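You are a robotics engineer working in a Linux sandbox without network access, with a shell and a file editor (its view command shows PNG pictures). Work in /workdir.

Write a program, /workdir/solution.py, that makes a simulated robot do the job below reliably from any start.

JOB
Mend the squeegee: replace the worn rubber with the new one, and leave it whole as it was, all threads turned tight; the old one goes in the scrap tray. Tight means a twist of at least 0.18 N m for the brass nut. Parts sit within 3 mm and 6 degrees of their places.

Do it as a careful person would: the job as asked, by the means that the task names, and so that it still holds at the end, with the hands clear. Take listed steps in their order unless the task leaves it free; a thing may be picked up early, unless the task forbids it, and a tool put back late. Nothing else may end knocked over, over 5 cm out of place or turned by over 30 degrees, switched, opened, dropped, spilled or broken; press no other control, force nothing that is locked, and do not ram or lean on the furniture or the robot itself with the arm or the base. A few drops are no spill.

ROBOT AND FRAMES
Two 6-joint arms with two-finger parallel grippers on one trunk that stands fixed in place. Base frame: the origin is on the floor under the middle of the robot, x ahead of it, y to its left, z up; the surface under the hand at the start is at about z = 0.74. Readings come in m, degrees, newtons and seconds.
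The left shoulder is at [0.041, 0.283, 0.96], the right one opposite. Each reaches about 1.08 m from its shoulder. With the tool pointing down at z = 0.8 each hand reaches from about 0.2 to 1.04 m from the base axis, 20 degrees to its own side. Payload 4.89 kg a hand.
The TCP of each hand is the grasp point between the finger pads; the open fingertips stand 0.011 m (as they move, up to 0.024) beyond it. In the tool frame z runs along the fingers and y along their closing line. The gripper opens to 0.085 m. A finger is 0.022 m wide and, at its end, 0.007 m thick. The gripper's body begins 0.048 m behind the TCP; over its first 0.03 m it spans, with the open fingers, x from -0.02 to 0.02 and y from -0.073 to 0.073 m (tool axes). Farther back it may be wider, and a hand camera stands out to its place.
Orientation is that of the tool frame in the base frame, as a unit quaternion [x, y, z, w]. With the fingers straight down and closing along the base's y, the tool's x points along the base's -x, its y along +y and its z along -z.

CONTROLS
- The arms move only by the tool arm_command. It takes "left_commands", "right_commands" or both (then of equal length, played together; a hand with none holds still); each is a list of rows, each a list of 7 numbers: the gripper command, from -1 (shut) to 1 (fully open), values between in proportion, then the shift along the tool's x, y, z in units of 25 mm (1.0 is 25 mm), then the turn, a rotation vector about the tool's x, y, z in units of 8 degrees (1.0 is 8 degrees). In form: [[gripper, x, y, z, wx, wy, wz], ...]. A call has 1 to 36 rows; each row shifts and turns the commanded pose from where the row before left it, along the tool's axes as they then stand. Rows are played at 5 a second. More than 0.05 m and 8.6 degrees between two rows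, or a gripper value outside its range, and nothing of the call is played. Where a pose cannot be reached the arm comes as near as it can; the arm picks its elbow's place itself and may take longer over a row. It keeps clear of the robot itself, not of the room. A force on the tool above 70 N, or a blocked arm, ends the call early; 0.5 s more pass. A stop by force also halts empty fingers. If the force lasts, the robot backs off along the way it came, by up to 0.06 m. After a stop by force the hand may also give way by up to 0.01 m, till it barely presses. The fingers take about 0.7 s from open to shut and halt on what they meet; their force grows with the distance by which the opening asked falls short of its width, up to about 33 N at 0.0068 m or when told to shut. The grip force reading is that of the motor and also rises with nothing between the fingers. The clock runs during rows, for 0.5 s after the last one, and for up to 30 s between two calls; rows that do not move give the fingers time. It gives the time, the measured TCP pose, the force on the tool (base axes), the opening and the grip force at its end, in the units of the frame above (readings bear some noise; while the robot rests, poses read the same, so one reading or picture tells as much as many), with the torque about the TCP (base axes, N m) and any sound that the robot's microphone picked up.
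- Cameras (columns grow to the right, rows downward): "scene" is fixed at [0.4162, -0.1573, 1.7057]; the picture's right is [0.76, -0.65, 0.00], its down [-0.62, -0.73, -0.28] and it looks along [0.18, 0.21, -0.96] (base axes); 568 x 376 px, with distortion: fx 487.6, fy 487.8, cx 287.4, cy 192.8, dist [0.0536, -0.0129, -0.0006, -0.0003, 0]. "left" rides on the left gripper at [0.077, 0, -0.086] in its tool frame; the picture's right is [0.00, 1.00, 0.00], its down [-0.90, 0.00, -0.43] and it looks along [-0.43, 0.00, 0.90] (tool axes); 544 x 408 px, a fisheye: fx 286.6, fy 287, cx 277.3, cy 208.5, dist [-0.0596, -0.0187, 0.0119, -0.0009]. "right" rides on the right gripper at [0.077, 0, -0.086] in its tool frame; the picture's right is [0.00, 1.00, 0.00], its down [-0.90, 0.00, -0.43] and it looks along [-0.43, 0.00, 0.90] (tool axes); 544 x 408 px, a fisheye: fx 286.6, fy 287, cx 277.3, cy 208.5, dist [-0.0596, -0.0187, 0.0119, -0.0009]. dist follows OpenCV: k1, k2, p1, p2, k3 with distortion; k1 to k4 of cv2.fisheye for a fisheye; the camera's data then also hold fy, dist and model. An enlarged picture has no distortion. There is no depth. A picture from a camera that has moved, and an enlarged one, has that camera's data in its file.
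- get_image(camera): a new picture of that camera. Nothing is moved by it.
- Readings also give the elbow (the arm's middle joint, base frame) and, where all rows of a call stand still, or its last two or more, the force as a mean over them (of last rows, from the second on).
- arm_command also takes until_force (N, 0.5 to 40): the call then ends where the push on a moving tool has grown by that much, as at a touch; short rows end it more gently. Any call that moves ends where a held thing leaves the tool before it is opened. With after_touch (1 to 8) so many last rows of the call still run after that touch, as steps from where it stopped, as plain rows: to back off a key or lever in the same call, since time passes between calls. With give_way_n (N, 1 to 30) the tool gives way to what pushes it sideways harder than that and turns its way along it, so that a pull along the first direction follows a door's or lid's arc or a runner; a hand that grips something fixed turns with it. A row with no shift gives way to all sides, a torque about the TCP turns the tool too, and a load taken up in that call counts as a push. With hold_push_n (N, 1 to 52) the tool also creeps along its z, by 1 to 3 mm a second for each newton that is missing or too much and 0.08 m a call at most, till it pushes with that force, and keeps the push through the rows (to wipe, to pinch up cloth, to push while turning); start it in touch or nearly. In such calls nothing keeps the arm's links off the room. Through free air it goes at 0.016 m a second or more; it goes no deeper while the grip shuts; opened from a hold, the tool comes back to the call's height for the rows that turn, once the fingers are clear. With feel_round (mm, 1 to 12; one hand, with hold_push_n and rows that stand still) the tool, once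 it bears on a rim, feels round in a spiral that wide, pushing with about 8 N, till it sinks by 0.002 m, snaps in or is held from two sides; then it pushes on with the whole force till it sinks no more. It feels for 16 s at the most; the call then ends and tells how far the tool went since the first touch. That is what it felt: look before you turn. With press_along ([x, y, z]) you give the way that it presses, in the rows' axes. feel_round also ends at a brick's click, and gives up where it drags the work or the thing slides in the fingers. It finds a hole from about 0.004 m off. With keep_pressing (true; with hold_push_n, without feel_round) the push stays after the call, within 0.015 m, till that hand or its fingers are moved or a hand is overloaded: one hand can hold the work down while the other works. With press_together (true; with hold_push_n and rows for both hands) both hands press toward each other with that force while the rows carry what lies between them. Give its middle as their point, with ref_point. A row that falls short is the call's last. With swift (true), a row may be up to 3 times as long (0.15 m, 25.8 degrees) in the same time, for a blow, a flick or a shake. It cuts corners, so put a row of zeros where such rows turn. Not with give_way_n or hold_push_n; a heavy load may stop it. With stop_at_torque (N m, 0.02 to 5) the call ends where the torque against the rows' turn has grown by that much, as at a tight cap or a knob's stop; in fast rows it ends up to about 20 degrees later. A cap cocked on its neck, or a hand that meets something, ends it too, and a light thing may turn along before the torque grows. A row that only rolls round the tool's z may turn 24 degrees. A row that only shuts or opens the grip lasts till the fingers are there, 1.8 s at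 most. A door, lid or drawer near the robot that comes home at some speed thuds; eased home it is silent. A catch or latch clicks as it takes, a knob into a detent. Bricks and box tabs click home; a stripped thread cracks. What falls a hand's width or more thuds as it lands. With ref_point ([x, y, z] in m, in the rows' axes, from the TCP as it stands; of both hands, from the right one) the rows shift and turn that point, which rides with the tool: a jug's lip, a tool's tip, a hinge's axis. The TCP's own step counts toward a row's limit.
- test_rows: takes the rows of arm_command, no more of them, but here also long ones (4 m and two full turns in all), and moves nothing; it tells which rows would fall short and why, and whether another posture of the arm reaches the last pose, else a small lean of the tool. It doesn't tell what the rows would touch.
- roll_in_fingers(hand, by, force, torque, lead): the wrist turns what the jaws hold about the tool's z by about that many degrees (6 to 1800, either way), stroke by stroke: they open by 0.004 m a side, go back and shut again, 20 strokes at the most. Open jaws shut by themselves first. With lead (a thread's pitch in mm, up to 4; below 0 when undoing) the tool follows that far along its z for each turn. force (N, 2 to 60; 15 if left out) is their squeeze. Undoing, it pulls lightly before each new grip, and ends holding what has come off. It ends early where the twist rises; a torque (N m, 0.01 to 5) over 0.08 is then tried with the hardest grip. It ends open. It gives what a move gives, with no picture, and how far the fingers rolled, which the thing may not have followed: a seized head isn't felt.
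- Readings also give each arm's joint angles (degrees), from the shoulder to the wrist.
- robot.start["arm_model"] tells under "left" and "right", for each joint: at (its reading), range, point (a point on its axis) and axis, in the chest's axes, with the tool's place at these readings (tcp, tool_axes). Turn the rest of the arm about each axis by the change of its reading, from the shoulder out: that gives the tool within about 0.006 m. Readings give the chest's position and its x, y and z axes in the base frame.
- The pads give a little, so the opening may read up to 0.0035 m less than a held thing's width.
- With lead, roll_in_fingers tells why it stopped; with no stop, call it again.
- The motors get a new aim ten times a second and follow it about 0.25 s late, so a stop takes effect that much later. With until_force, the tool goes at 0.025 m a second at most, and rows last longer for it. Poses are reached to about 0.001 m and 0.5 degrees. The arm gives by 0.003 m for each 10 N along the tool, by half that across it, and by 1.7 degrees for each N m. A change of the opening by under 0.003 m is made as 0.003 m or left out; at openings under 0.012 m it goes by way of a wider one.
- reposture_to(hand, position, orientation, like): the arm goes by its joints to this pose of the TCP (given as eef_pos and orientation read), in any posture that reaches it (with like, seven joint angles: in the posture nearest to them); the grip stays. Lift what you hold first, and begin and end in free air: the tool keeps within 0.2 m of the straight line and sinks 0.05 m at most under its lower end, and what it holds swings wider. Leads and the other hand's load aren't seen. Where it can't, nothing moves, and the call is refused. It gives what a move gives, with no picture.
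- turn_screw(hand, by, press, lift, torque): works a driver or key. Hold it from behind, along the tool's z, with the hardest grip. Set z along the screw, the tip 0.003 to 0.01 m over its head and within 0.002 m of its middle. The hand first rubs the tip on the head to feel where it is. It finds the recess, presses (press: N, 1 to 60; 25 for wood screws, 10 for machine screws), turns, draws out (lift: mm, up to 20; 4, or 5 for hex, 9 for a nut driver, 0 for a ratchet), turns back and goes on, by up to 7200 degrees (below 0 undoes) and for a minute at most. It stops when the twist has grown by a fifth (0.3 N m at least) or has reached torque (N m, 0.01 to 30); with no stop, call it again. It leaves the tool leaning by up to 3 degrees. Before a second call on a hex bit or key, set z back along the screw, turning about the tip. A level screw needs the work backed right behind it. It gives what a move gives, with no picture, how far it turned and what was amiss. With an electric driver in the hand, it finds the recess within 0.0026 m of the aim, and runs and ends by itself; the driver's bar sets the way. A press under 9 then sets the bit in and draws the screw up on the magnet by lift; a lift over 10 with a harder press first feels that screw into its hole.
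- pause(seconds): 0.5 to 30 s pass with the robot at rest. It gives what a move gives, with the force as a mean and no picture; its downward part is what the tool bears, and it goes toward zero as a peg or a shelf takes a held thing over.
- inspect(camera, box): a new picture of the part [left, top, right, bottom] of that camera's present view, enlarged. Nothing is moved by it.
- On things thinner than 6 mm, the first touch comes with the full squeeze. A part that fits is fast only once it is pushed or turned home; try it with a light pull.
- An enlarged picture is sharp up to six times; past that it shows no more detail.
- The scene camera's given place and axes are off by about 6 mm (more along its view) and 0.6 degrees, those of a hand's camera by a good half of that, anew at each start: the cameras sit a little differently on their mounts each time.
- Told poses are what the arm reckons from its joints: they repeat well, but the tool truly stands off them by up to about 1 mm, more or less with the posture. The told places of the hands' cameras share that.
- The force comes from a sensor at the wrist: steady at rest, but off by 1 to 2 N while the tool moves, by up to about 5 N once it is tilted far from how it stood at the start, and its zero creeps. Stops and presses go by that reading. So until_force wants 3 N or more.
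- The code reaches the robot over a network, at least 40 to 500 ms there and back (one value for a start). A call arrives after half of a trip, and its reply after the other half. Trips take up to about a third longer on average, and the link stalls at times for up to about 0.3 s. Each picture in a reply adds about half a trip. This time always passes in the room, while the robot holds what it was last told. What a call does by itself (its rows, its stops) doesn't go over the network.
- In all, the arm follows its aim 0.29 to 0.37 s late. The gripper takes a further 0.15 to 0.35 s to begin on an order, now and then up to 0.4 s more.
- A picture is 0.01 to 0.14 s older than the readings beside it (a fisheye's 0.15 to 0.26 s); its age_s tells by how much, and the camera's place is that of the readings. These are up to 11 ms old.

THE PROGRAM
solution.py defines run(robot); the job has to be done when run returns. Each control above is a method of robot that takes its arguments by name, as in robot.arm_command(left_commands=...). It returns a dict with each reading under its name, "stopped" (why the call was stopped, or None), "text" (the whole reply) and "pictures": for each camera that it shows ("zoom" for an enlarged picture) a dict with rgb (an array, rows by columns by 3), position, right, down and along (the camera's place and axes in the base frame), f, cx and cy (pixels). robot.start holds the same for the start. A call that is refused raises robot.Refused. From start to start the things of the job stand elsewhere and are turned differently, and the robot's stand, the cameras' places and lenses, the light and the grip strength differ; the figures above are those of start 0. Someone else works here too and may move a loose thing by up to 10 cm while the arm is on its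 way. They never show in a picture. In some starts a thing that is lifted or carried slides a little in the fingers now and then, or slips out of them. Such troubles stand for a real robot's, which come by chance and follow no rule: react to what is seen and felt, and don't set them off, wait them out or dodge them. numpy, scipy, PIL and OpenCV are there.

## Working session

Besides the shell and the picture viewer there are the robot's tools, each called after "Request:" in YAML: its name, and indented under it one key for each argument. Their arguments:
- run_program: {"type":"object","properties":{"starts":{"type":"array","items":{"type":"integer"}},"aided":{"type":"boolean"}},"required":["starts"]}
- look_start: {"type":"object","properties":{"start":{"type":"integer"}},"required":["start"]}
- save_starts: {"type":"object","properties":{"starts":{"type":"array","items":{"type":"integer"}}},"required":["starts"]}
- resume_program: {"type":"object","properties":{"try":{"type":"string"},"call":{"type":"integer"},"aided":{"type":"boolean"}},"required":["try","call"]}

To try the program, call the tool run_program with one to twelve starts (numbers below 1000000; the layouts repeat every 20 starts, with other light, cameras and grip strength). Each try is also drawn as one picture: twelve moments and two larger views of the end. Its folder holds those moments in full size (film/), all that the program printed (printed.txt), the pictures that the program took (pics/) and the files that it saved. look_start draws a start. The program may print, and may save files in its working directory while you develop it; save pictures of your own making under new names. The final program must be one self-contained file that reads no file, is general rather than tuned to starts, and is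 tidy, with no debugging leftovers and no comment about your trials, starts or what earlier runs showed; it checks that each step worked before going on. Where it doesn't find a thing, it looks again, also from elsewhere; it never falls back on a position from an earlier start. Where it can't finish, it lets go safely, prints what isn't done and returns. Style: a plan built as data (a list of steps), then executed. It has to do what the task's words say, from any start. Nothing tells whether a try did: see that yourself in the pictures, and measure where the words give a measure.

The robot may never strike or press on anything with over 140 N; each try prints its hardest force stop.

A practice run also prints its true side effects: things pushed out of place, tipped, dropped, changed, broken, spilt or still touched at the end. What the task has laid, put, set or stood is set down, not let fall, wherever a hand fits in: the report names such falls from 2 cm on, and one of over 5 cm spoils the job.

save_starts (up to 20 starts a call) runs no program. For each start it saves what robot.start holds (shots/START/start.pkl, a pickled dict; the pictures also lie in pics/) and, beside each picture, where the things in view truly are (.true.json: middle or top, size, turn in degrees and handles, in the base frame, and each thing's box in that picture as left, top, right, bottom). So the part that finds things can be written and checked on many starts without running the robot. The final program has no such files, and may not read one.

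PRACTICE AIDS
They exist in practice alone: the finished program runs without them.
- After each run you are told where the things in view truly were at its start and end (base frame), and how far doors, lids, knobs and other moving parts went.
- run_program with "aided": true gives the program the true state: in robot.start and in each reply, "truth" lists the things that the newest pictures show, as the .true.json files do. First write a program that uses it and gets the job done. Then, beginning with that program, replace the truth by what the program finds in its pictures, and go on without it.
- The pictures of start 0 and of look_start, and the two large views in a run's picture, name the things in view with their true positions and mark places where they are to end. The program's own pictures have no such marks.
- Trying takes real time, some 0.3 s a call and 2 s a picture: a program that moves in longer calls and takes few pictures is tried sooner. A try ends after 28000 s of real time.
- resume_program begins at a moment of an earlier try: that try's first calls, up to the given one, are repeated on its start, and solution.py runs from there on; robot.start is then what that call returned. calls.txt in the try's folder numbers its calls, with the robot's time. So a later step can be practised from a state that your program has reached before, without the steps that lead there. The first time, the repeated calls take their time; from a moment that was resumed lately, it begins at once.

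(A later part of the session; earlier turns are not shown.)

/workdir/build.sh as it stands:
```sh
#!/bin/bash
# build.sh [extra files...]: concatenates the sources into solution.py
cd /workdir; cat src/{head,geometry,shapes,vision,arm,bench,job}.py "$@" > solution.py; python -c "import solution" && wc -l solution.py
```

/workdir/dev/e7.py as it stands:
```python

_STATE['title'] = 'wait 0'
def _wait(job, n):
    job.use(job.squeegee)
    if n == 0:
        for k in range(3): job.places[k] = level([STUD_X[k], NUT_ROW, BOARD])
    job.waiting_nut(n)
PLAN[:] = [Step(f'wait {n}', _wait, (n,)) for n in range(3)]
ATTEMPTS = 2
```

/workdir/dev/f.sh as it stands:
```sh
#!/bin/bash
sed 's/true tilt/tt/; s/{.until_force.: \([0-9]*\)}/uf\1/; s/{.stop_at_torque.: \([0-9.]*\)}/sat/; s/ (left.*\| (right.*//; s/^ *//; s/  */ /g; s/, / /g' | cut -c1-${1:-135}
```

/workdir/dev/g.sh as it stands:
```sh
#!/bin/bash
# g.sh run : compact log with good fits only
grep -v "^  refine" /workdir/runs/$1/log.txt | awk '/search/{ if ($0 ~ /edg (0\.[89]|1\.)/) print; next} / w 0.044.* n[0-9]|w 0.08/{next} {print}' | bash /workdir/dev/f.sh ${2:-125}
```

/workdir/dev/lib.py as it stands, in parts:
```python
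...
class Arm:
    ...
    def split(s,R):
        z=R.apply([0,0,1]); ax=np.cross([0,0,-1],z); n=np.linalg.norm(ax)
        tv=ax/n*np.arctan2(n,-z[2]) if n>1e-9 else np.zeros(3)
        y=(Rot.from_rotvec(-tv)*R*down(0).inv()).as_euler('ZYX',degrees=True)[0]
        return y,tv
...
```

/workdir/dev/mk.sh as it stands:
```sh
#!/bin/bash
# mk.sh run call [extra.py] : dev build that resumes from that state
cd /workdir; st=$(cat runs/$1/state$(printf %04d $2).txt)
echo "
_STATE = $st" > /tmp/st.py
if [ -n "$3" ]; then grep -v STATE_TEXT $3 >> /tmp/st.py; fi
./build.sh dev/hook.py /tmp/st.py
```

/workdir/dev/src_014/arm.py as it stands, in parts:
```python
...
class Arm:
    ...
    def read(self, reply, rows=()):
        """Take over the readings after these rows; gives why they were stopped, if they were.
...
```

Request:
resume_program:
  try: "016_start16"
  call: 184
  aided: true

```text
start 16: the program ran to its end; ended at 657 s after 87 calls; force stops 0; side effects: none; picture: runs/021_start16/film.png
truly, at the start (base frame, m): new rubber middle [0.681, -0.155, 0.764], turned 0.0 degrees; clamp bar middle [0.679, 0.06, 0.774], turned -90.0 degrees; brass nut middle [0.679, 0.135, 0.789], turned -90.0 degrees; brass nut middle [0.679, 0.06, 0.789], turned -90.0 degrees; brass nut middle [0.679, -0.015, 0.789], turned -90.0 degrees; worn rubber middle [0.689, 0.06, 0.764], turned -90.0 degrees; scrap top [0.681, 0.3, 0.756], turned -90.0 degrees; scrap tray middle [0.681, 0.3, 0.766], turned -90.0 degrees; number two stencil middle [0.446, 0.45, 0.748], turned -94.0 degrees; squeegee handle middle [0.655, 0.06, 0.77], turned -90.0 degrees; mending board middle [0.681, 0.06, 0.752], turned -90.0 degrees; squeegee leaflet middle [0.951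, 0.036, 0.873], turned -90.0 degrees
truly, at the end (base frame, m): new rubber middle [0.681, -0.155, 0.764], turned 0.0 degrees; clamp bar middle [0.678, 0.059, 0.774], turned -90.0 degrees; brass nut middle [0.581, 0.134, 0.762], turned 44.0 degrees; brass nut middle [0.571, 0.059, 0.762], turned 173.0 degrees; brass nut middle [0.57, -0.013, 0.762], turned -4.0 degrees; worn rubber middle [0.688, 0.059, 0.764], turned -90.0 degrees; scrap top [0.681, 0.3, 0.756], turned -90.0 degrees; number two stencil middle [0.446, 0.45, 0.748], turned -94.0 degrees; scrap tray middle [0.681, 0.3, 0.766], turned -90.0 degrees; red t-shirt middle [0.51, -0.637, 0.766], its own corners (two of the hem, then the upper outer ends) [[0.502, -0.655, 0.741], [0.561, -0.621, 0.741], [0.597, -0.599, 0.745], [0.437, -0.703, 0.741]], the middle of its top edge [0.625, -0.637, 0.741], 24% lying open; letter a stencil middle [0.686, 0.59, 0.748], turned -178.0 degrees
Done: the squeegee has its new rubber, its nuts are tight and the worn rubber is in the tray.
```

```bash
cd /workdir && grep -c "leant\|blocked" runs/021_start16/log.txt; dev/g.sh 021_start16 | sed -n '22,36p'; ls runs/016_start13 runs/016_start9 runs/016_start4 runs/016_start2| grep "state01[67]" | tr '\n' ' '; dev/mk.sh 016_start13 172 dev/e7.py
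```

```text
0
search brass nut v[5 6] [0.5701 0.059 0.7619] y-88.6 t114.9 col 0.91 edg 0.92 ERR [ 0.1 -0.3 -0.3] yaw 0.4 tt 115
.30 528s l n16 [0.5036 0.0575 0.8338] y1.4 t39.9 w 0.04 f [0.6 -0.4 -0.9] tz 0.07 
.31 532s l n18 [0.5484 0.0589 0.7805] y1.3 t39.8 w 0.04 f [0.6 -0.7 -1.4] tz 0.08 uf4 
.32 534s l n5 [0.5523 0.0583 0.7765] y1.4 t39.9 w 0.04 f [1.4 -0.5 0.3] tz 0.03 uf4 STOP4
.33 536s l n3 [0.5506 0.0583 0.7774] y1.4 t39.8 w 0.04 f [0.8 -0.4 -1.0] tz 0.04 
.34 537s l n1 [0.5506 0.0583 0.7775] y1.4 t39.8 w 0.0339 f [0.6 -0.5 -0.8] tz 0.05 
.35 540s l n11 [0.5504 0.0584 0.8291] y1.4 t39.8 w 0.0339 f [0.9 -1.4 -1.4] tz 0.14 uf12 
.36 545s l n18 [0.5711 0.0425 0.8237] y-89.7 t55.2 w 0.0339 f [0.3 -1.0 -1.0] tz 0.03 
.37 549s l n16 [0.571 0.0425 0.7765] y-89.9 t55.1 w 0.0339 f [-0.2 -0.7 -0.7] tz -0.01 uf4 
.38 551s l n13 [0.5709 0.0425 0.7747] y-89.8 t55.0 w 0.0339 f [-0.6 -1.1 0.0] tz -0.01 uf3 STOP5
.39 553s l n1 [0.5699 0.0429 0.7749] y-89.8 t55.1 w 0.0464 f [-3.2 1.0 1.1] tz 0.09 
.40 554s l n4 [0.5714 0.0139 0.7949] y-89.8 t55.0 w 0.0464 f [-0.5 -0.8 -1.1] tz -0.06 
.41 559s l n18 [0.6311 0.06 0.854 ] y0.0 t0.2 w 0.0432 f [-0.3 -0.3 -0.1] tz 0.0 
.44 562s l n5 [0.5611 0.0591 0.8535] y0.5 t0.3 w 0.0432 f [0.1 -1.0 -0.1] tz -0.01 
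search brass nut v[7 8] [0.5706 0.0592 0.7513] y-6.8 t0.0 col 0.97 edg 0.95 ERR [-0.4 0.2 -0.7] yaw 0.2 tt 0
state0162.txt state0172.txt state0170.txt state0162.txt state0172.txt state0162.txt state0172.txt 1382 solution.py
```

Request:
resume_program:
  try: "016_start13"
  call: 172
  aided: true

```text
start 13: the program ran to its end; ended at 573 s after 77 calls; force stops 0; side effects: none; picture: runs/022_start13/film.png
truly, at the start (base frame, m): new rubber middle [0.681, -0.205, 0.764], turned 0.0 degrees; clamp bar middle [0.679, 0.01, 0.774], turned -90.0 degrees; brass nut middle [0.679, 0.085, 0.789], turned -90.0 degrees; brass nut middle [0.679, 0.01, 0.789], turned -90.0 degrees; brass nut middle [0.679, -0.065, 0.789], turned -90.0 degrees; worn rubber middle [0.689, 0.01, 0.764], turned -90.0 degrees; scrap top [0.681, 0.25, 0.756], turned -90.0 degrees; scrap tray middle [0.681, 0.25, 0.766], turned -90.0 degrees; squeegee handle middle [0.655, 0.01, 0.77], turned -90.0 degrees; mending board middle [0.681, 0.01, 0.752], turned -90.0 degrees; number two stencil middle [0.446, 0.4, 0.748], turned -94.0 degrees
truly, at the end (base frame, m): new rubber middle [0.681, -0.205, 0.764], turned 0.0 degrees; clamp bar middle [0.678, 0.011, 0.774], turned -90.0 degrees; brass nut middle [0.574, 0.085, 0.762], turned 76.0 degrees; brass nut middle [0.57, 0.009, 0.762], turned 180.0 degrees; brass nut middle [0.572, -0.065, 0.762], turned 89.0 degrees; worn rubber middle [0.688, 0.011, 0.764], turned -90.0 degrees; scrap top [0.681, 0.25, 0.756], turned -90.0 degrees; number two stencil middle [0.446, 0.4, 0.748], turned -94.0 degrees; letter a stencil middle [0.686, 0.54, 0.748], turned -178.0 degrees; scrap tray middle [0.681, 0.25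, 0.766], turned -90.0 degrees; red t-shirt middle [0.51, -0.687, 0.766], its own corners (two of the hem, then the upper outer ends) [[0.502, -0.705, 0.741], [0.561, -0.671, 0.741], [0.597, -0.649, 0.745], [0.437, -0.753, 0.741]], the middle of its top edge [0.625, -0.687, 0.741], 24% lying open
Done: the squeegee has its new rubber, its nuts are tight and the worn rubber is in the tray.
```

```bash
cd /workdir && dev/mk.sh 016_start9 172 dev/e7.py
```

```text
1382 solution.py
```

Request:
resume_program:
  try: "016_start9"
  call: 172
  aided: true

```text
start 9: the program ran to its end; ended at 502 s after 52 calls; force stops 0; side effects: none; picture: runs/023_start9/film.png
truly, at the start (base frame, m): new rubber middle [0.631, -0.255, 0.764], turned 0.0 degrees; clamp bar middle [0.629, -0.04, 0.774], turned -90.0 degrees; brass nut middle [0.629, 0.035, 0.789], turned -90.0 degrees; brass nut middle [0.629, -0.04, 0.789], turned -90.0 degrees; brass nut middle [0.629, -0.115, 0.789], turned -90.0 degrees; worn rubber middle [0.639, -0.04, 0.764], turned -90.0 degrees; scrap top [0.631, 0.2, 0.756], turned -90.0 degrees; scrap tray middle [0.631, 0.2, 0.766], turned -90.0 degrees; squeegee handle middle [0.605, -0.04, 0.77], turned -90.0 degrees; number two stencil middle [0.396, 0.35, 0.748], turned -94.0 degrees; mending board middle [0.631, -0.04, 0.752], turned -90.0 degrees; letter a stencil middle [0.636, 0.49, 0.748], turned -178.0 degrees; squeegee leaflet middle [0.899, -0.028, 0.873], turned -90.0 degrees
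truly, at the end (base frame, m): new rubber middle [0.631, -0.255, 0.764], turned 0.0 degrees; clamp bar middle [0.63, -0.039, 0.774], turned -90.0 degrees; brass nut middle [0.523, 0.036, 0.762], turned 81.0 degrees; brass nut middle [0.519, -0.039, 0.762], turned 119.0 degrees; brass nut middle [0.521, -0.115, 0.762], turned -23.0 degrees; worn rubber middle [0.64, -0.039, 0.764], turned -90.0 degrees; scrap top [0.631, 0.2, 0.756], turned -90.0 degrees; number two stencil middle [0.396, 0.35, 0.748], turned -94.0 degrees; letter a stencil middle [0.636, 0.49, 0.748], turned -178.0 degrees; scrap tray middle [0.631, 0.2, 0.766], turned -90.0 degrees; red t-shirt middle [0.46, -0.737, 0.766], its own corners (two of the hem, then the upper outer ends) [[0.453, -0.755, 0.741], [0.511, -0.721, 0.741], [0.547, -0.699, 0.745], [0.387, -0.803, 0.741]], the middle of its top edge [0.575, -0.736, 0.741], 24% lying open
Done: the squeegee has its new rubber, its nuts are tight and the worn rubber is in the tray.
```

```bash
cd /workdir && dev/mk.sh 016_start4 172 dev/e7.py
```

```text
1382 solution.py
```

Request:
resume_program:
  try: "016_start4"
  call: 172
  aided: true

```text
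start 4: the program ran to its end; ended at 525 s after 61 calls; force stops 0; side effects: none; picture: runs/024_start4/film.png
truly, at the start (base frame, m): new rubber middle [0.731, -0.255, 0.764], turned 0.0 degrees; clamp bar middle [0.729, -0.04, 0.774], turned -90.0 degrees; brass nut middle [0.729, 0.035, 0.789], turned -90.0 degrees; brass nut middle [0.729, -0.04, 0.789], turned -90.0 degrees; brass nut middle [0.729, -0.115, 0.789], turned -90.0 degrees; worn rubber middle [0.739, -0.04, 0.764], turned -90.0 degrees; scrap top [0.731, 0.2, 0.756], turned -90.0 degrees; scrap tray middle [0.731, 0.2, 0.766], turned -90.0 degrees; squeegee handle middle [0.705, -0.04, 0.77], turned -90.0 degrees; number two stencil middle [0.496, 0.35, 0.748], turned -94.0 degrees; mending board middle [0.731, -0.04, 0.752], turned -90.0 degrees; letter a stencil middle [0.736, 0.49, 0.748], turned -178.0 degrees
truly, at the end (base frame, m): new rubber middle [0.731, -0.255, 0.764], turned 0.0 degrees; clamp bar middle [0.729, -0.039, 0.774], turned -90.0 degrees; brass nut middle [0.628, 0.035, 0.762], turned 91.0 degrees; brass nut middle [0.625, -0.04, 0.762], turned 94.0 degrees; brass nut middle [0.62, -0.115, 0.762], turned -21.0 degrees; worn rubber middle [0.739, -0.039, 0.764], turned -90.0 degrees; scrap top [0.731, 0.2, 0.756], turned -90.0 degrees; number two stencil middle [0.496, 0.35, 0.748], turned -94.0 degrees; letter a stencil middle [0.736, 0.49, 0.748], turned -178.0 degrees; red t-shirt middle [0.56, -0.737, 0.766], its own corners (two of the hem, then the upper outer ends) [[0.552, -0.755, 0.741], [0.611, -0.721, 0.741], [0.647, -0.699, 0.745], [0.487, -0.803, 0.741]], the middle of its top edge [0.675, -0.737, 0.741], 24% lying open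; scrap tray middle [0.731, 0.2, 0.766], turned -90.0 degrees
Done: the squeegee has its new rubber, its nuts are tight and the worn rubber is in the tray.
```

```bash
cd /workdir && cp -r src dev/src_025 && ./build.sh dev/hook.py
```

```text
1371 solution.py
```

Request:
run_program:
  starts: [1,4,8,14,9,12,13,15,16,17,18,19]
  aided: true

```text
start 1: the program ran to its end; ended at 1269 s after 578 calls; force stops 0; side effects: none; picture: runs/025_start1/film.png
truly, at the start (base frame, m): new rubber middle [0.631, -0.205, 0.764], turned 0.0 degrees; clamp bar middle [0.629, 0.01, 0.774], turned -90.0 degrees; brass nut middle [0.629, 0.085, 0.789], turned -90.0 degrees; brass nut middle [0.629, 0.01, 0.789], turned -90.0 degrees; brass nut middle [0.629, -0.065, 0.789], turned -90.0 degrees; worn rubber middle [0.639, 0.01, 0.764], turned -90.0 degrees; scrap top [0.631, 0.25, 0.756], turned -90.0 degrees; scrap tray middle [0.631, 0.25, 0.766], turned -90.0 degrees; squeegee handle middle [0.605, 0.01, 0.77], turned -90.0 degrees; number two stencil middle [0.396, 0.4, 0.748], turned -94.0 degrees; mending board middle [0.631, 0.01, 0.752], turned -90.0 degrees; letter a stencil middle [0.636, 0.54, 0.748], turned -178.0 degrees
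truly, at the end (base frame, m): new rubber middle [0.638, 0.01, 0.764], turned -91.0 degrees; clamp bar middle [0.629, 0.011, 0.774], turned -91.0 degrees; brass nut middle [0.629, 0.085, 0.789], turned -92.0 degrees; brass nut middle [0.628, 0.01, 0.789], turned -92.0 degrees; brass nut middle [0.627, -0.065, 0.789], turned 59.0 degrees; worn rubber middle [0.632, 0.248, 0.76], turned -1.0 degrees; scrap top [0.631, 0.25, 0.756], turned -90.0 degrees; number two stencil middle [0.396, 0.4, 0.748], turned -94.0 degrees; letter a stencil middle [0.636, 0.54, 0.748], turned -178.0 degrees; scrap tray middle [0.631, 0.25, 0.766], turned -90.0 degrees; red t-shirt middle [0.46, -0.687, 0.766], its own corners (two of the hem, then the upper outer ends) [[0.453, -0.705, 0.741], [0.511, -0.671, 0.741], [0.547, -0.649, 0.745], [0.387, -0.753, 0.741]], the middle of its top edge [0.575, -0.686, 0.741], 24% lying open
put the new rubber on the studs: the right hand was stopped: stopped in row 6 (right hand): the held thing left the tool; the commanded pose is now the measured one
Done: the squeegee has its new rubber, its nuts are tight and the worn rubber is in the tray.

start 4: the program ran to its end; ended at 1298 s after 579 calls; force stops 0; side effects: none; picture: runs/025_start4/film.png
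truly, at the start (base frame, m): new rubber middle [0.731, -0.255, 0.764], turned 0.0 degrees; clamp bar middle [0.729, -0.04, 0.774], turned -90.0 degrees; brass nut middle [0.729, 0.035, 0.789], turned -90.0 degrees; brass nut middle [0.729, -0.04, 0.789], turned -90.0 degrees; brass nut middle [0.729, -0.115, 0.789], turned -90.0 degrees; worn rubber middle [0.739, -0.04, 0.764], turned -90.0 degrees; scrap top [0.731, 0.2, 0.756], turned -90.0 degrees; scrap tray middle [0.731, 0.2, 0.766], turned -90.0 degrees; squeegee handle middle [0.705, -0.04, 0.77], turned -90.0 degrees; number two stencil middle [0.496, 0.35, 0.748], turned -94.0 degrees; mending board middle [0.731, -0.04, 0.752], turned -90.0 degrees; letter a stencil middle [0.736, 0.49, 0.748], turned -178.0 degrees
truly, at the end (base frame, m): new rubber middle [0.738, -0.041, 0.764], turned -91.0 degrees; clamp bar middle [0.729, -0.04, 0.774], turned -91.0 degrees; brass nut middle [0.73, 0.035, 0.789], turned -106.0 degrees; brass nut middle [0.729, -0.04, 0.789], turned -98.0 degrees; brass nut middle [0.728, -0.115, 0.789], turned -96.0 degrees; worn rubber middle [0.731, 0.2, 0.76], turned 0.0 degrees; scrap top [0.731, 0.2, 0.756], turned -90.0 degrees; number two stencil middle [0.496, 0.35, 0.748], turned -94.0 degrees; letter a stencil middle [0.736, 0.49, 0.748], turned -178.0 degrees; red t-shirt middle [0.56, -0.737, 0.766], its own corners (two of the hem, then the upper outer ends) [[0.552, -0.755, 0.741], [0.611, -0.721, 0.741], [0.647, -0.699, 0.745], [0.487, -0.803, 0.741]], the middle of its top edge [0.675, -0.737, 0.741], 24% lying open; scrap tray middle [0.731, 0.2, 0.766], turned -90.0 degrees
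Done: the squeegee has its new rubber, its nuts are tight and the worn rubber is in the tray.

start 8: the program ran to its end; ended at 1407 s after 630 calls; force stops 0; side effects: none; picture: runs/025_start8/film.png
truly, at the start (base frame, m): new rubber middle [0.731, -0.155, 0.764], turned 0.0 degrees; clamp bar middle [0.729, 0.06, 0.774], turned -90.0 degrees; brass nut middle [0.729, 0.135, 0.789], turned -90.0 degrees; brass nut middle [0.729, 0.06, 0.789], turned -90.0 degrees; brass nut middle [0.729, -0.015, 0.789], turned -90.0 degrees; worn rubber middle [0.739, 0.06, 0.764], turned -90.0 degrees; scrap top [0.731, 0.3, 0.756], turned -90.0 degrees; scrap tray middle [0.731, 0.3, 0.766], turned -90.0 degrees; number two stencil middle [0.496, 0.45, 0.748], turned -94.0 degrees; squeegee handle middle [0.705, 0.06, 0.77], turned -90.0 degrees; mending board middle [0.731, 0.06, 0.752], turned -90.0 degrees
truly, at the end (base frame, m): new rubber middle [0.739, 0.06, 0.764], turned -90.0 degrees; clamp bar middle [0.73, 0.06, 0.774], turned -90.0 degrees; brass nut middle [0.73, 0.135, 0.789], turned -106.0 degrees; brass nut middle [0.73, 0.06, 0.789], turned 94.0 degrees; brass nut middle [0.729, -0.015, 0.789], turned -101.0 degrees; worn rubber middle [0.732, 0.299, 0.76], turned 0.0 degrees; scrap top [0.731, 0.3, 0.756], turned -90.0 degrees; number two stencil middle [0.496, 0.45, 0.748], turned -94.0 degrees; red t-shirt middle [0.56, -0.637, 0.766], its own corners (two of the hem, then the upper outer ends) [[0.552, -0.655, 0.741], [0.611, -0.621, 0.741], [0.647, -0.599, 0.745], [0.487, -0.703, 0.741]], the middle of its top edge [0.675, -0.637, 0.741], 24% lying open; scrap tray middle [0.731, 0.3, 0.766], turned -90.0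 degrees; letter a stencil middle [0.736, 0.59, 0.748], turned -178.0 degrees
put nut 1 on and turn it tight: the fingers shut to 0 mm
Done: the squeegee has its new rubber, its nuts are tight and the worn rubber is in the tray.

start 14: the program ran to its end; ended at 1326 s after 618 calls; force stops 0; side effects: none; picture: runs/025_start14/film.png
truly, at the start (base frame, m): new rubber middle [0.631, -0.305, 0.764], turned 0.0 degrees; clamp bar middle [0.629, -0.09, 0.774], turned -90.0 degrees; brass nut middle [0.629, -0.015, 0.789], turned -90.0 degrees; brass nut middle [0.629, -0.09, 0.789], turned -90.0 degrees; brass nut middle [0.629, -0.165, 0.789], turned -90.0 degrees; worn rubber middle [0.639, -0.09, 0.764], turned -90.0 degrees; scrap top [0.631, 0.15, 0.756], turned -90.0 degrees; scrap tray middle [0.631, 0.15, 0.766], turned -90.0 degrees; squeegee handle middle [0.605, -0.09, 0.77], turned -90.0 degrees; mending board middle [0.631, -0.09, 0.752], turned -90.0 degrees; letter a stencil middle [0.636, 0.44, 0.748], turned -178.0 degrees; number two stencil middle [0.396, 0.3, 0.748], turned -94.0 degrees; squeegee leaflet middle [0.892, -0.078, 0.873], turned -92.0 degrees
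truly, at the end (base frame, m): new rubber middle [0.64, -0.091, 0.764], turned -90.0 degrees; clamp bar middle [0.631, -0.09, 0.774], turned -90.0 degrees; brass nut middle [0.63, -0.015, 0.789], turned -98.0 degrees; brass nut middle [0.63, -0.09, 0.789], turned -113.0 degrees; brass nut middle [0.63, -0.165, 0.789], turned 83.0 degrees; worn rubber middle [0.632, 0.149, 0.76], turned 179.0 degrees; scrap top [0.631, 0.15, 0.756], turned -90.0 degrees; number two stencil middle [0.396, 0.3, 0.748], turned -94.0 degrees; letter a stencil middle [0.636, 0.44, 0.748], turned -178.0 degrees; scrap tray middle [0.631, 0.15, 0.766], turned -90.0 degrees; red t-shirt middle [0.46, -0.787, 0.766], its own corners (two of the hem, then the upper outer ends) [[0.452, -0.805, 0.741], [0.511, -0.771, 0.741], [0.547, -0.749, 0.745], [0.387, -0.853, 0.741]], the middle of its top edge [0.575, -0.787, 0.741], 24% lying open
lay the worn rubber in the scrap tray: the right hand was stopped: stopped in row 9 (right hand): the held thing left the tool; the commanded pose is now the measured one
Done: the squeegee has its new rubber, its nuts are tight and the worn rubber is in the tray.

start 9: the program ran to its end; ended at 1254 s after 582 calls; force stops 0; side effects: none; picture: runs/025_start9/film.png
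truly, at the start (base frame, m): new rubber middle [0.631, -0.255, 0.764], turned 0.0 degrees; clamp bar middle [0.629, -0.04, 0.774], turned -90.0 degrees; brass nut middle [0.629, 0.035, 0.789], turned -90.0 degrees; brass nut middle [0.629, -0.04, 0.789], turned -90.0 degrees; brass nut middle [0.629, -0.115, 0.789], turned -90.0 degrees; worn rubber middle [0.639, -0.04, 0.764], turned -90.0 degrees; scrap top [0.631, 0.2, 0.756], turned -90.0 degrees; scrap tray middle [0.631, 0.2, 0.766], turned -90.0 degrees; squeegee handle middle [0.605, -0.04, 0.77], turned -90.0 degrees; number two stencil middle [0.396, 0.35, 0.748], turned -94.0 degrees; mending board middle [0.631, -0.04, 0.752], turned -90.0 degrees; letter a stencil middle [0.636, 0.49, 0.748], turned -178.0 degrees; squeegee leaflet middle [0.899, -0.028, 0.873], turned -90.0 degrees
truly, at the end (base frame, m): new rubber middle [0.639, -0.04, 0.764], turned -90.0 degrees; clamp bar middle [0.63, -0.04, 0.774], turned -90.0 degrees; brass nut middle [0.63, 0.034, 0.789], turned 80.0 degrees; brass nut middle [0.629, -0.041, 0.789], turned -87.0 degrees; brass nut middle [0.629, -0.116, 0.789], turned -99.0 degrees; worn rubber middle [0.633, 0.199, 0.76], turned 0.0 degrees; scrap top [0.631, 0.2, 0.756], turned -90.0 degrees; number two stencil middle [0.396, 0.35, 0.748], turned -94.0 degrees; letter a stencil middle [0.636, 0.49, 0.748], turned -178.0 degrees; scrap tray middle [0.631, 0.2, 0.766], turned -90.0 degrees; red t-shirt middle [0.46, -0.737, 0.766], its own corners (two of the hem, then the upper outer ends) [[0.453, -0.755, 0.741], [0.511, -0.721, 0.741], [0.547, -0.699, 0.745], [0.387, -0.803, 0.741]], the middle of its top edge [0.575, -0.736, 0.741], 24% lying open
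Done: the squeegee has its new rubber, its nuts are tight and the worn rubber is in the tray.

start 12: the program ran to its end; ended at 1431 s after 576 calls; force stops 0; side effects: none; picture: runs/025_start12/film.png
truly, at the start (base frame, m): new rubber middle [0.631, -0.205, 0.764], turned 0.0 degrees; clamp bar middle [0.629, 0.01, 0.774], turned -90.0 degrees; brass nut middle [0.629, 0.085, 0.789], turned -90.0 degrees; brass nut middle [0.629, 0.01, 0.789], turned -90.0 degrees; brass nut middle [0.629, -0.065, 0.789], turned -90.0 degrees; worn rubber middle [0.639, 0.01, 0.764], turned -90.0 degrees; scrap top [0.631, 0.25, 0.756], turned -90.0 degrees; scrap tray middle [0.631, 0.25, 0.766], turned -90.0 degrees; squeegee handle middle [0.605, 0.01, 0.77], turned -90.0 degrees; mending board middle [0.631, 0.01, 0.752], turned -90.0 degrees; number two stencil middle [0.396, 0.4, 0.748], turned -94.0 degrees; squeegee leaflet middle [0.894, -0.005, 0.873], turned -91.0 degrees; letter a stencil middle [0.636, 0.54, 0.748], turned -178.0 degrees
truly, at the end (base frame, m): new rubber middle [0.64, 0.009, 0.764], turned -90.0 degrees; clamp bar middle [0.63, 0.009, 0.774], turned -90.0 degrees; brass nut middle [0.63, 0.084, 0.789], turned 82.0 degrees; brass nut middle [0.63, 0.009, 0.789], turned -92.0 degrees; brass nut middle [0.63, -0.066, 0.789], turned -100.0 degrees; worn rubber middle [0.633, 0.248, 0.76], turned 0.0 degrees; scrap top [0.632, 0.25, 0.756], turned -90.0 degrees; number two stencil middle [0.396, 0.4, 0.748], turned -94.0 degrees; letter a stencil middle [0.636, 0.54, 0.748], turned -178.0 degrees; scrap tray middle [0.632, 0.25, 0.766], turned -90.0 degrees; red t-shirt middle [0.46, -0.687, 0.766], its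 own corners (two of the hem, then the upper outer ends) [[0.452, -0.705, 0.741], [0.511, -0.671, 0.741], [0.547, -0.649, 0.745], [0.387, -0.753, 0.741]], the middle of its top edge [0.575, -0.687, 0.741], 24% lying open
Done: the squeegee has its new rubber, its nuts are tight and the worn rubber is in the tray.

start 13: the program ran to its end; ended at 1342 s after 588 calls; force stops 0; side effects: none; picture: runs/025_start13/film.png
truly, at the start (base frame, m): new rubber middle [0.681, -0.205, 0.764], turned 0.0 degrees; clamp bar middle [0.679, 0.01, 0.774], turned -90.0 degrees; brass nut middle [0.679, 0.085, 0.789], turned -90.0 degrees; brass nut middle [0.679, 0.01, 0.789], turned -90.0 degrees; brass nut middle [0.679, -0.065, 0.789], turned -90.0 degrees; worn rubber middle [0.689, 0.01, 0.764], turned -90.0 degrees; scrap top [0.681, 0.25, 0.756], turned -90.0 degrees; scrap tray middle [0.681, 0.25, 0.766], turned -90.0 degrees; squeegee handle middle [0.655, 0.01, 0.77], turned -90.0 degrees; mending board middle [0.681, 0.01, 0.752], turned -90.0 degrees; number two stencil middle [0.446, 0.4, 0.748], turned -94.0 degrees
truly, at the end (base frame, m): new rubber middle [0.688, 0.011, 0.764], turned -90.0 degrees; clamp bar middle [0.679, 0.011, 0.774], turned -90.0 degrees; brass nut middle [0.679, 0.086, 0.789], turned -132.0 degrees; brass nut middle [0.678, 0.011, 0.789], turned -90.0 degrees; brass nut middle [0.678, -0.064, 0.789], turned -121.0 degrees; worn rubber middle [0.683, 0.248, 0.76], turned 0.0 degrees; scrap top [0.681, 0.25, 0.756], turned -90.0 degrees; number two stencil middle [0.446, 0.4, 0.748], turned -94.0 degrees; letter a stencil middle [0.686, 0.54, 0.748], turned -178.0 degrees; scrap tray middle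 [0.681, 0.25, 0.766], turned -90.0 degrees; red t-shirt middle [0.51, -0.687, 0.766], its own corners (two of the hem, then the upper outer ends) [[0.502, -0.705, 0.741], [0.561, -0.671, 0.741], [0.597, -0.649, 0.745], [0.437, -0.753, 0.741]], the middle of its top edge [0.625, -0.687, 0.741], 24% lying open
Done: the squeegee has its new rubber, its nuts are tight and the worn rubber is in the tray.

start 15: the program ran to its end; ended at 1308 s after 576 calls; force stops 0; side effects: none; picture: runs/025_start15/film.png
truly, at the start (base frame, m): new rubber middle [0.631, -0.205, 0.764], turned 0.0 degrees; clamp bar middle [0.629, 0.01, 0.774], turned -90.0 degrees; brass nut middle [0.629, 0.085, 0.789], turned -90.0 degrees; brass nut middle [0.629, 0.01, 0.789], turned -90.0 degrees; brass nut middle [0.629, -0.065, 0.789], turned -90.0 degrees; worn rubber middle [0.639, 0.01, 0.764], turned -90.0 degrees; scrap top [0.631, 0.25, 0.756], turned -90.0 degrees; scrap tray middle [0.631, 0.25, 0.766], turned -90.0 degrees; squeegee handle middle [0.605, 0.01, 0.77], turned -90.0 degrees; mending board middle [0.631, 0.01, 0.752], turned -90.0 degrees; number two stencil middle [0.396, 0.4, 0.748], turned -94.0 degrees; letter a stencil middle [0.636, 0.54, 0.748], turned -178.0 degrees; squeegee leaflet middle [0.887, -0.033, 0.873], turned -89.0 degrees
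truly, at the end (base frame, m): new rubber middle [0.639, 0.009, 0.764], turned -90.0 degrees; clamp bar middle [0.63, 0.009, 0.774], turned -90.0 degrees; brass nut middle [0.63, 0.084, 0.789], turned 75.0 degrees; brass nut middle [0.629, 0.009, 0.789], turned -100.0 degrees; brass nut middle [0.629, -0.066, 0.789], turned -99.0 degrees; worn rubber middle [0.632, 0.249, 0.76], turned -1.0 degrees; scrap top [0.631, 0.25, 0.756], turned -90.0 degrees; number two stencil middle [0.396, 0.4, 0.748], turned -94.0 degrees; letter a stencil middle [0.636, 0.54, 0.748], turned -178.0 degrees; scrap tray middle [0.631, 0.25, 0.766], turned -90.0 degrees; red t-shirt middle [0.46, -0.687, 0.766], its own corners (two of the hem, then the upper outer ends) [[0.452, -0.705, 0.741], [0.511, -0.671, 0.741], [0.547, -0.649, 0.745], [0.387, -0.753, 0.741]], the middle of its top edge [0.575, -0.687, 0.741], 24% lying open
Done: the squeegee has its new rubber, its nuts are tight and the worn rubber is in the tray.

start 16: the program ran to its end; ended at 1408 s after 584 calls; force stops 0; side effects: none; picture: runs/025_start16/film.png
truly, at the start (base frame, m): new rubber middle [0.681, -0.155, 0.764], turned 0.0 degrees; clamp bar middle [0.679, 0.06, 0.774], turned -90.0 degrees; brass nut middle [0.679, 0.135, 0.789], turned -90.0 degrees; brass nut middle [0.679, 0.06, 0.789], turned -90.0 degrees; brass nut middle [0.679, -0.015, 0.789], turned -90.0 degrees; worn rubber middle [0.689, 0.06, 0.764], turned -90.0 degrees; scrap top [0.681, 0.3, 0.756], turned -90.0 degrees; scrap tray middle [0.681, 0.3, 0.766], turned -90.0 degrees; number two stencil middle [0.446, 0.45, 0.748], turned -94.0 degrees; squeegee handle middle [0.655, 0.06, 0.77], turned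 -90.0 degrees; mending board middle [0.681, 0.06, 0.752], turned -90.0 degrees; squeegee leaflet middle [0.951, 0.036, 0.873], turned -90.0 degrees
truly, at the end (base frame, m): new rubber middle [0.688, 0.059, 0.764], turned -91.0 degrees; clamp bar middle [0.678, 0.06, 0.774], turned -91.0 degrees; brass nut middle [0.68, 0.134, 0.789], turned -107.0 degrees; brass nut middle [0.679, 0.059, 0.789], turned -98.0 degrees; brass nut middle [0.678, -0.016, 0.789], turned -95.0 degrees; worn rubber middle [0.68, 0.299, 0.76], turned 0.0 degrees; scrap top [0.681, 0.3, 0.756], turned -90.0 degrees; number two stencil middle [0.446, 0.45, 0.748], turned -94.0 degrees; scrap tray middle [0.681, 0.3, 0.766], turned -90.0 degrees; red t-shirt middle [0.51, -0.637, 0.766], its own corners (two of the hem, then the upper outer ends) [[0.502, -0.655, 0.741], [0.561, -0.621, 0.741], [0.597, -0.599, 0.745], [0.437, -0.703, 0.741]], the middle of its top edge [0.625, -0.637, 0.741], 24% lying open; letter a stencil middle [0.686, 0.59, 0.748], turned -178.0 degrees
Done: the squeegee has its new rubber, its nuts are tight and the worn rubber is in the tray.

start 17: the program ran to its end; ended at 1352 s after 573 calls; force stops 0; side effects: none; picture: runs/025_start17/film.png
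truly, at the start (base frame, m): new rubber middle [0.681, -0.155, 0.764], turned 0.0 degrees; clamp bar middle [0.679, 0.06, 0.774], turned -90.0 degrees; brass nut middle [0.679, 0.135, 0.789], turned -90.0 degrees; brass nut middle [0.679, 0.06, 0.789], turned -90.0 degrees; brass nut middle [0.679, -0.015, 0.789], turned -90.0 degrees; worn rubber middle [0.689, 0.06, 0.764], turned -90.0 degrees; scrap top [0.681, 0.3, 0.756], turned -90.0 degrees; scrap tray middle [0.681, 0.3, 0.766], turned -90.0 degrees; letter a stencil middle [0.686, 0.59, 0.748], turned -178.0 degrees; number two stencil middle [0.446, 0.45, 0.748], turned -94.0 degrees
truly, at the end (base frame, m): new rubber middle [0.689, 0.061, 0.764], turned -91.0 degrees; clamp bar middle [0.68, 0.06, 0.774], turned -91.0 degrees; brass nut middle [0.68, 0.135, 0.789], turned -94.0 degrees; brass nut middle [0.679, 0.06, 0.789], turned 86.0 degrees; brass nut middle [0.678, -0.015, 0.789], turned 78.0 degrees; worn rubber middle [0.682, 0.298, 0.76], turned -1.0 degrees; scrap top [0.681, 0.3, 0.756], turned -90.0 degrees; number two stencil middle [0.446, 0.45, 0.748], turned -94.0 degrees; scrap tray middle [0.681, 0.3, 0.766], turned -90.0 degrees; red t-shirt middle [0.51, -0.637, 0.766], its own corners (two of the hem, then the upper outer ends) [[0.502, -0.655, 0.741], [0.561, -0.621, 0.741], [0.597, -0.599, 0.745], [0.437, -0.703, 0.741]], the middle of its top edge [0.625, -0.637, 0.741], 24% lying open; letter a stencil middle [0.686, 0.59, 0.748], turned -178.0 degrees
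Done: the squeegee has its new rubber, its nuts are tight and the worn rubber is in the tray.

start 18: the program ran to its end; ended at 1241 s after 575 calls; force stops 0; side effects: none; picture: runs/025_start18/film.png
truly, at the start (base frame, m): new rubber middle [0.631, -0.205, 0.764], turned 0.0 degrees; clamp bar middle [0.629, 0.01, 0.774], turned -90.0 degrees; brass nut middle [0.629, 0.085, 0.789], turned -90.0 degrees; brass nut middle [0.629, 0.01, 0.789], turned -90.0 degrees; brass nut middle [0.629, -0.065, 0.789], turned -90.0 degrees; worn rubber middle [0.639, 0.01, 0.764], turned -90.0 degrees; scrap top [0.631, 0.25, 0.756], turned -90.0 degrees; scrap tray middle [0.631, 0.25, 0.766], turned -90.0 degrees; squeegee handle middle [0.605, 0.01, 0.77], turned -90.0 degrees; mending board middle [0.631, 0.01, 0.752], turned -90.0 degrees; number two stencil middle [0.396, 0.4, 0.748], turned -94.0 degrees
truly, at the end (base frame, m): new rubber middle [0.639, 0.009, 0.764], turned -90.0 degrees; clamp bar middle [0.629, 0.01, 0.774], turned -90.0 degrees; brass nut middle [0.63, 0.085, 0.789], turned 84.0 degrees; brass nut middle [0.629, 0.01, 0.789], turned -82.0 degrees; brass nut middle [0.628, -0.065, 0.789], turned -99.0 degrees; worn rubber middle [0.637, 0.248, 0.76], turned 0.0 degrees; scrap top [0.631, 0.25, 0.756], turned -90.0 degrees; number two stencil middle [0.396, 0.4, 0.748], turned -94.0 degrees; letter a stencil middle [0.636, 0.54, 0.748], turned -178.0 degrees; scrap tray middle [0.631, 0.25, 0.766], turned -90.0 degrees; red t-shirt middle [0.46, -0.687, 0.766], its own corners (two of the hem, then the upper outer ends) [[0.452, -0.705, 0.741], [0.511, -0.671, 0.741], [0.547, -0.649, 0.745], [0.387,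 -0.753, 0.741]], the middle of its top edge [0.575, -0.687, 0.741], 24% lying open
Done: the squeegee has its new rubber, its nuts are tight and the worn rubber is in the tray.

start 19: the program ran to its end; ended at 1393 s after 612 calls; force stops 0; side effects: none; picture: runs/025_start19/film.png
truly, at the start (base frame, m): new rubber middle [0.681, -0.205, 0.764], turned 0.0 degrees; clamp bar middle [0.679, 0.01, 0.774], turned -90.0 degrees; brass nut middle [0.679, 0.085, 0.789], turned -90.0 degrees; brass nut middle [0.679, 0.01, 0.789], turned -90.0 degrees; brass nut middle [0.679, -0.065, 0.789], turned -90.0 degrees; worn rubber middle [0.689, 0.01, 0.764], turned -90.0 degrees; scrap top [0.681, 0.25, 0.756], turned -90.0 degrees; scrap tray middle [0.681, 0.25, 0.766], turned -90.0 degrees; squeegee handle middle [0.655, 0.01, 0.77], turned -90.0 degrees; mending board middle [0.681, 0.01, 0.752], turned -90.0 degrees; number two stencil middle [0.446, 0.4, 0.748], turned -94.0 degrees; squeegee leaflet middle [0.943, 0.047, 0.873], turned -90.0 degrees; letter a stencil middle [0.686, 0.54, 0.748], turned -178.0 degrees
truly, at the end (base frame, m): new rubber middle [0.689, 0.009, 0.764], turned -91.0 degrees; clamp bar middle [0.679, 0.009, 0.774], turned -90.0 degrees; brass nut middle [0.679, 0.084, 0.789], turned 82.0 degrees; brass nut middle [0.678, 0.009, 0.789], turned -96.0 degrees; brass nut middle [0.678, -0.066, 0.789], turned -99.0 degrees; worn rubber middle [0.682, 0.248, 0.76], turned -1.0 degrees; scrap top [0.681, 0.249, 0.756], turned -90.0 degrees; number two stencil middle [0.446, 0.4, 0.748], turned -94.0 degrees; letter a stencil middle [0.686, 0.54, 0.748], turned -178.0 degrees; scrap tray middle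 [0.681, 0.249, 0.766], turned -90.0 degrees; red t-shirt middle [0.51, -0.687, 0.766], its own corners (two of the hem, then the upper outer ends) [[0.502, -0.705, 0.741], [0.561, -0.671, 0.741], [0.597, -0.649, 0.745], [0.437, -0.753, 0.741]], the middle of its top edge [0.625, -0.687, 0.741], 24% lying open
put nut 2 on and turn it tight: the nut has slid in the fingers
Done: the squeegee has its new rubber, its nuts are tight and the worn rubber is in the tray.
```

```bash
cd /workdir; cat > dev/t24.py <<'E'
import re,glob,sys,numpy as np
for d in sorted(glob.glob(f'runs/{sys.argv[1]}_start*')):
    out=[]
    for p in open(d+'/log.txt').read().split('== '):
        if not p.startswith('put nut') or '!!' in p: continue
        R=[(float(m[1]),float(m[2]),float(m[3]),m[4]) for m in re.finditer(r'\.\d+ \d+s . n\d+ \[.*?\] y(\S+) t\S+ w (\S+) f \[.*?\] tz (\S+) (.*)',p)]
        k=max(i for i,r in enumerate(R) if 'stop_at' in r[3]); j=next(i for i in range(k,len(R)) if R[i][1]>.03)
        n=sum('stop_at' in r[3] for r in R); fr=sum('feel_round' in r[3] for r in R)
        out.append(f"{n}{'f'*fr} "+' '.join(f'{r[2]-R[j][2]:.2f}'[-3:] for r in R[max(k+1,j-4):j]))
    print(d[9:].ljust(8),' | '.join(o.ljust(20) for o in out))
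E
python dev/t24.py 025; cat runs/025*/log.txt | grep -o "\['.*" | sed 's/[0-9.]\+/N/g' | cut -c1-70 | sort | uniq -c | sort -rn | head -12
```

```text
start1   13 .04 .20 .30 .39   | 13 .04 .28 .34       | 13 .17 .25 .29 .33  
start12  13 .26 .26 .33 .39   | 13 .02 .23 .37 .42   | 13 .03 .00 .33 .38  
start13  13 .05 .18 .38 .38   | 13f .19 .21 .29 .32  | 13f .00 .05 .30 .40 
start14  12 .21 .23 .38 .33   | 13f .21 .23 .27 .44  | 12f .20 .20 .27 .40 
start15  13f .36 .27 .39 .50  | 13f .05 .21 .41 .43  | 13f .01 .03 .33 .39 
start16  12f .22 .21 .29 .31  | 12f .30 .25 .50 .47  | 12f .23 .19 .28 .26 
start17  12 .31 .24 .32 .45   | 12 .21 .26 .37 .41   | 12 .14 .23 .43 .41  
start18  13 .18 .19 .25 .29   | 13 .01 .08 .34 .34   | 13 .18 .22 .32 .43  
start19  13 .17 .21 .26 .32   | 13 .26 .26 .37 .43   | 13 .24 .24 .26 .42  
start4   12 .15 .21 .30 .33   | 13f .00 .04 .28 .31  | 12f .24 .22 .38 .27 
start8   12f .22 .21 .31 .34  | 13f .02 .09 .28 .33  | 12f .25 .24 .35 .47 
start9   12 .20 .21 .26 .34   | 13f .26 .20 .40 .34  | 12 .25 .27 .44 .36  
      6 ['the right tool went since the first touch: [-N, -N, -N]']
      2 ['the right tool went since the first touch: [N, N, -N]']
      2 ['the left tool went since the first touch: [N, N, -N]']
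      2 ['the left tool went since the first touch: [N, -N, -N]']
      1 ['the right tool went since the first touch: [N, -N, -N]']
      1 ['the right tool went since the first touch: [-N, N, -N]']
      1 ['the left tool went since the first touch: [N, -N, N]']
      1 ['the left tool went since the first touch: [-N, N, -N]']
```

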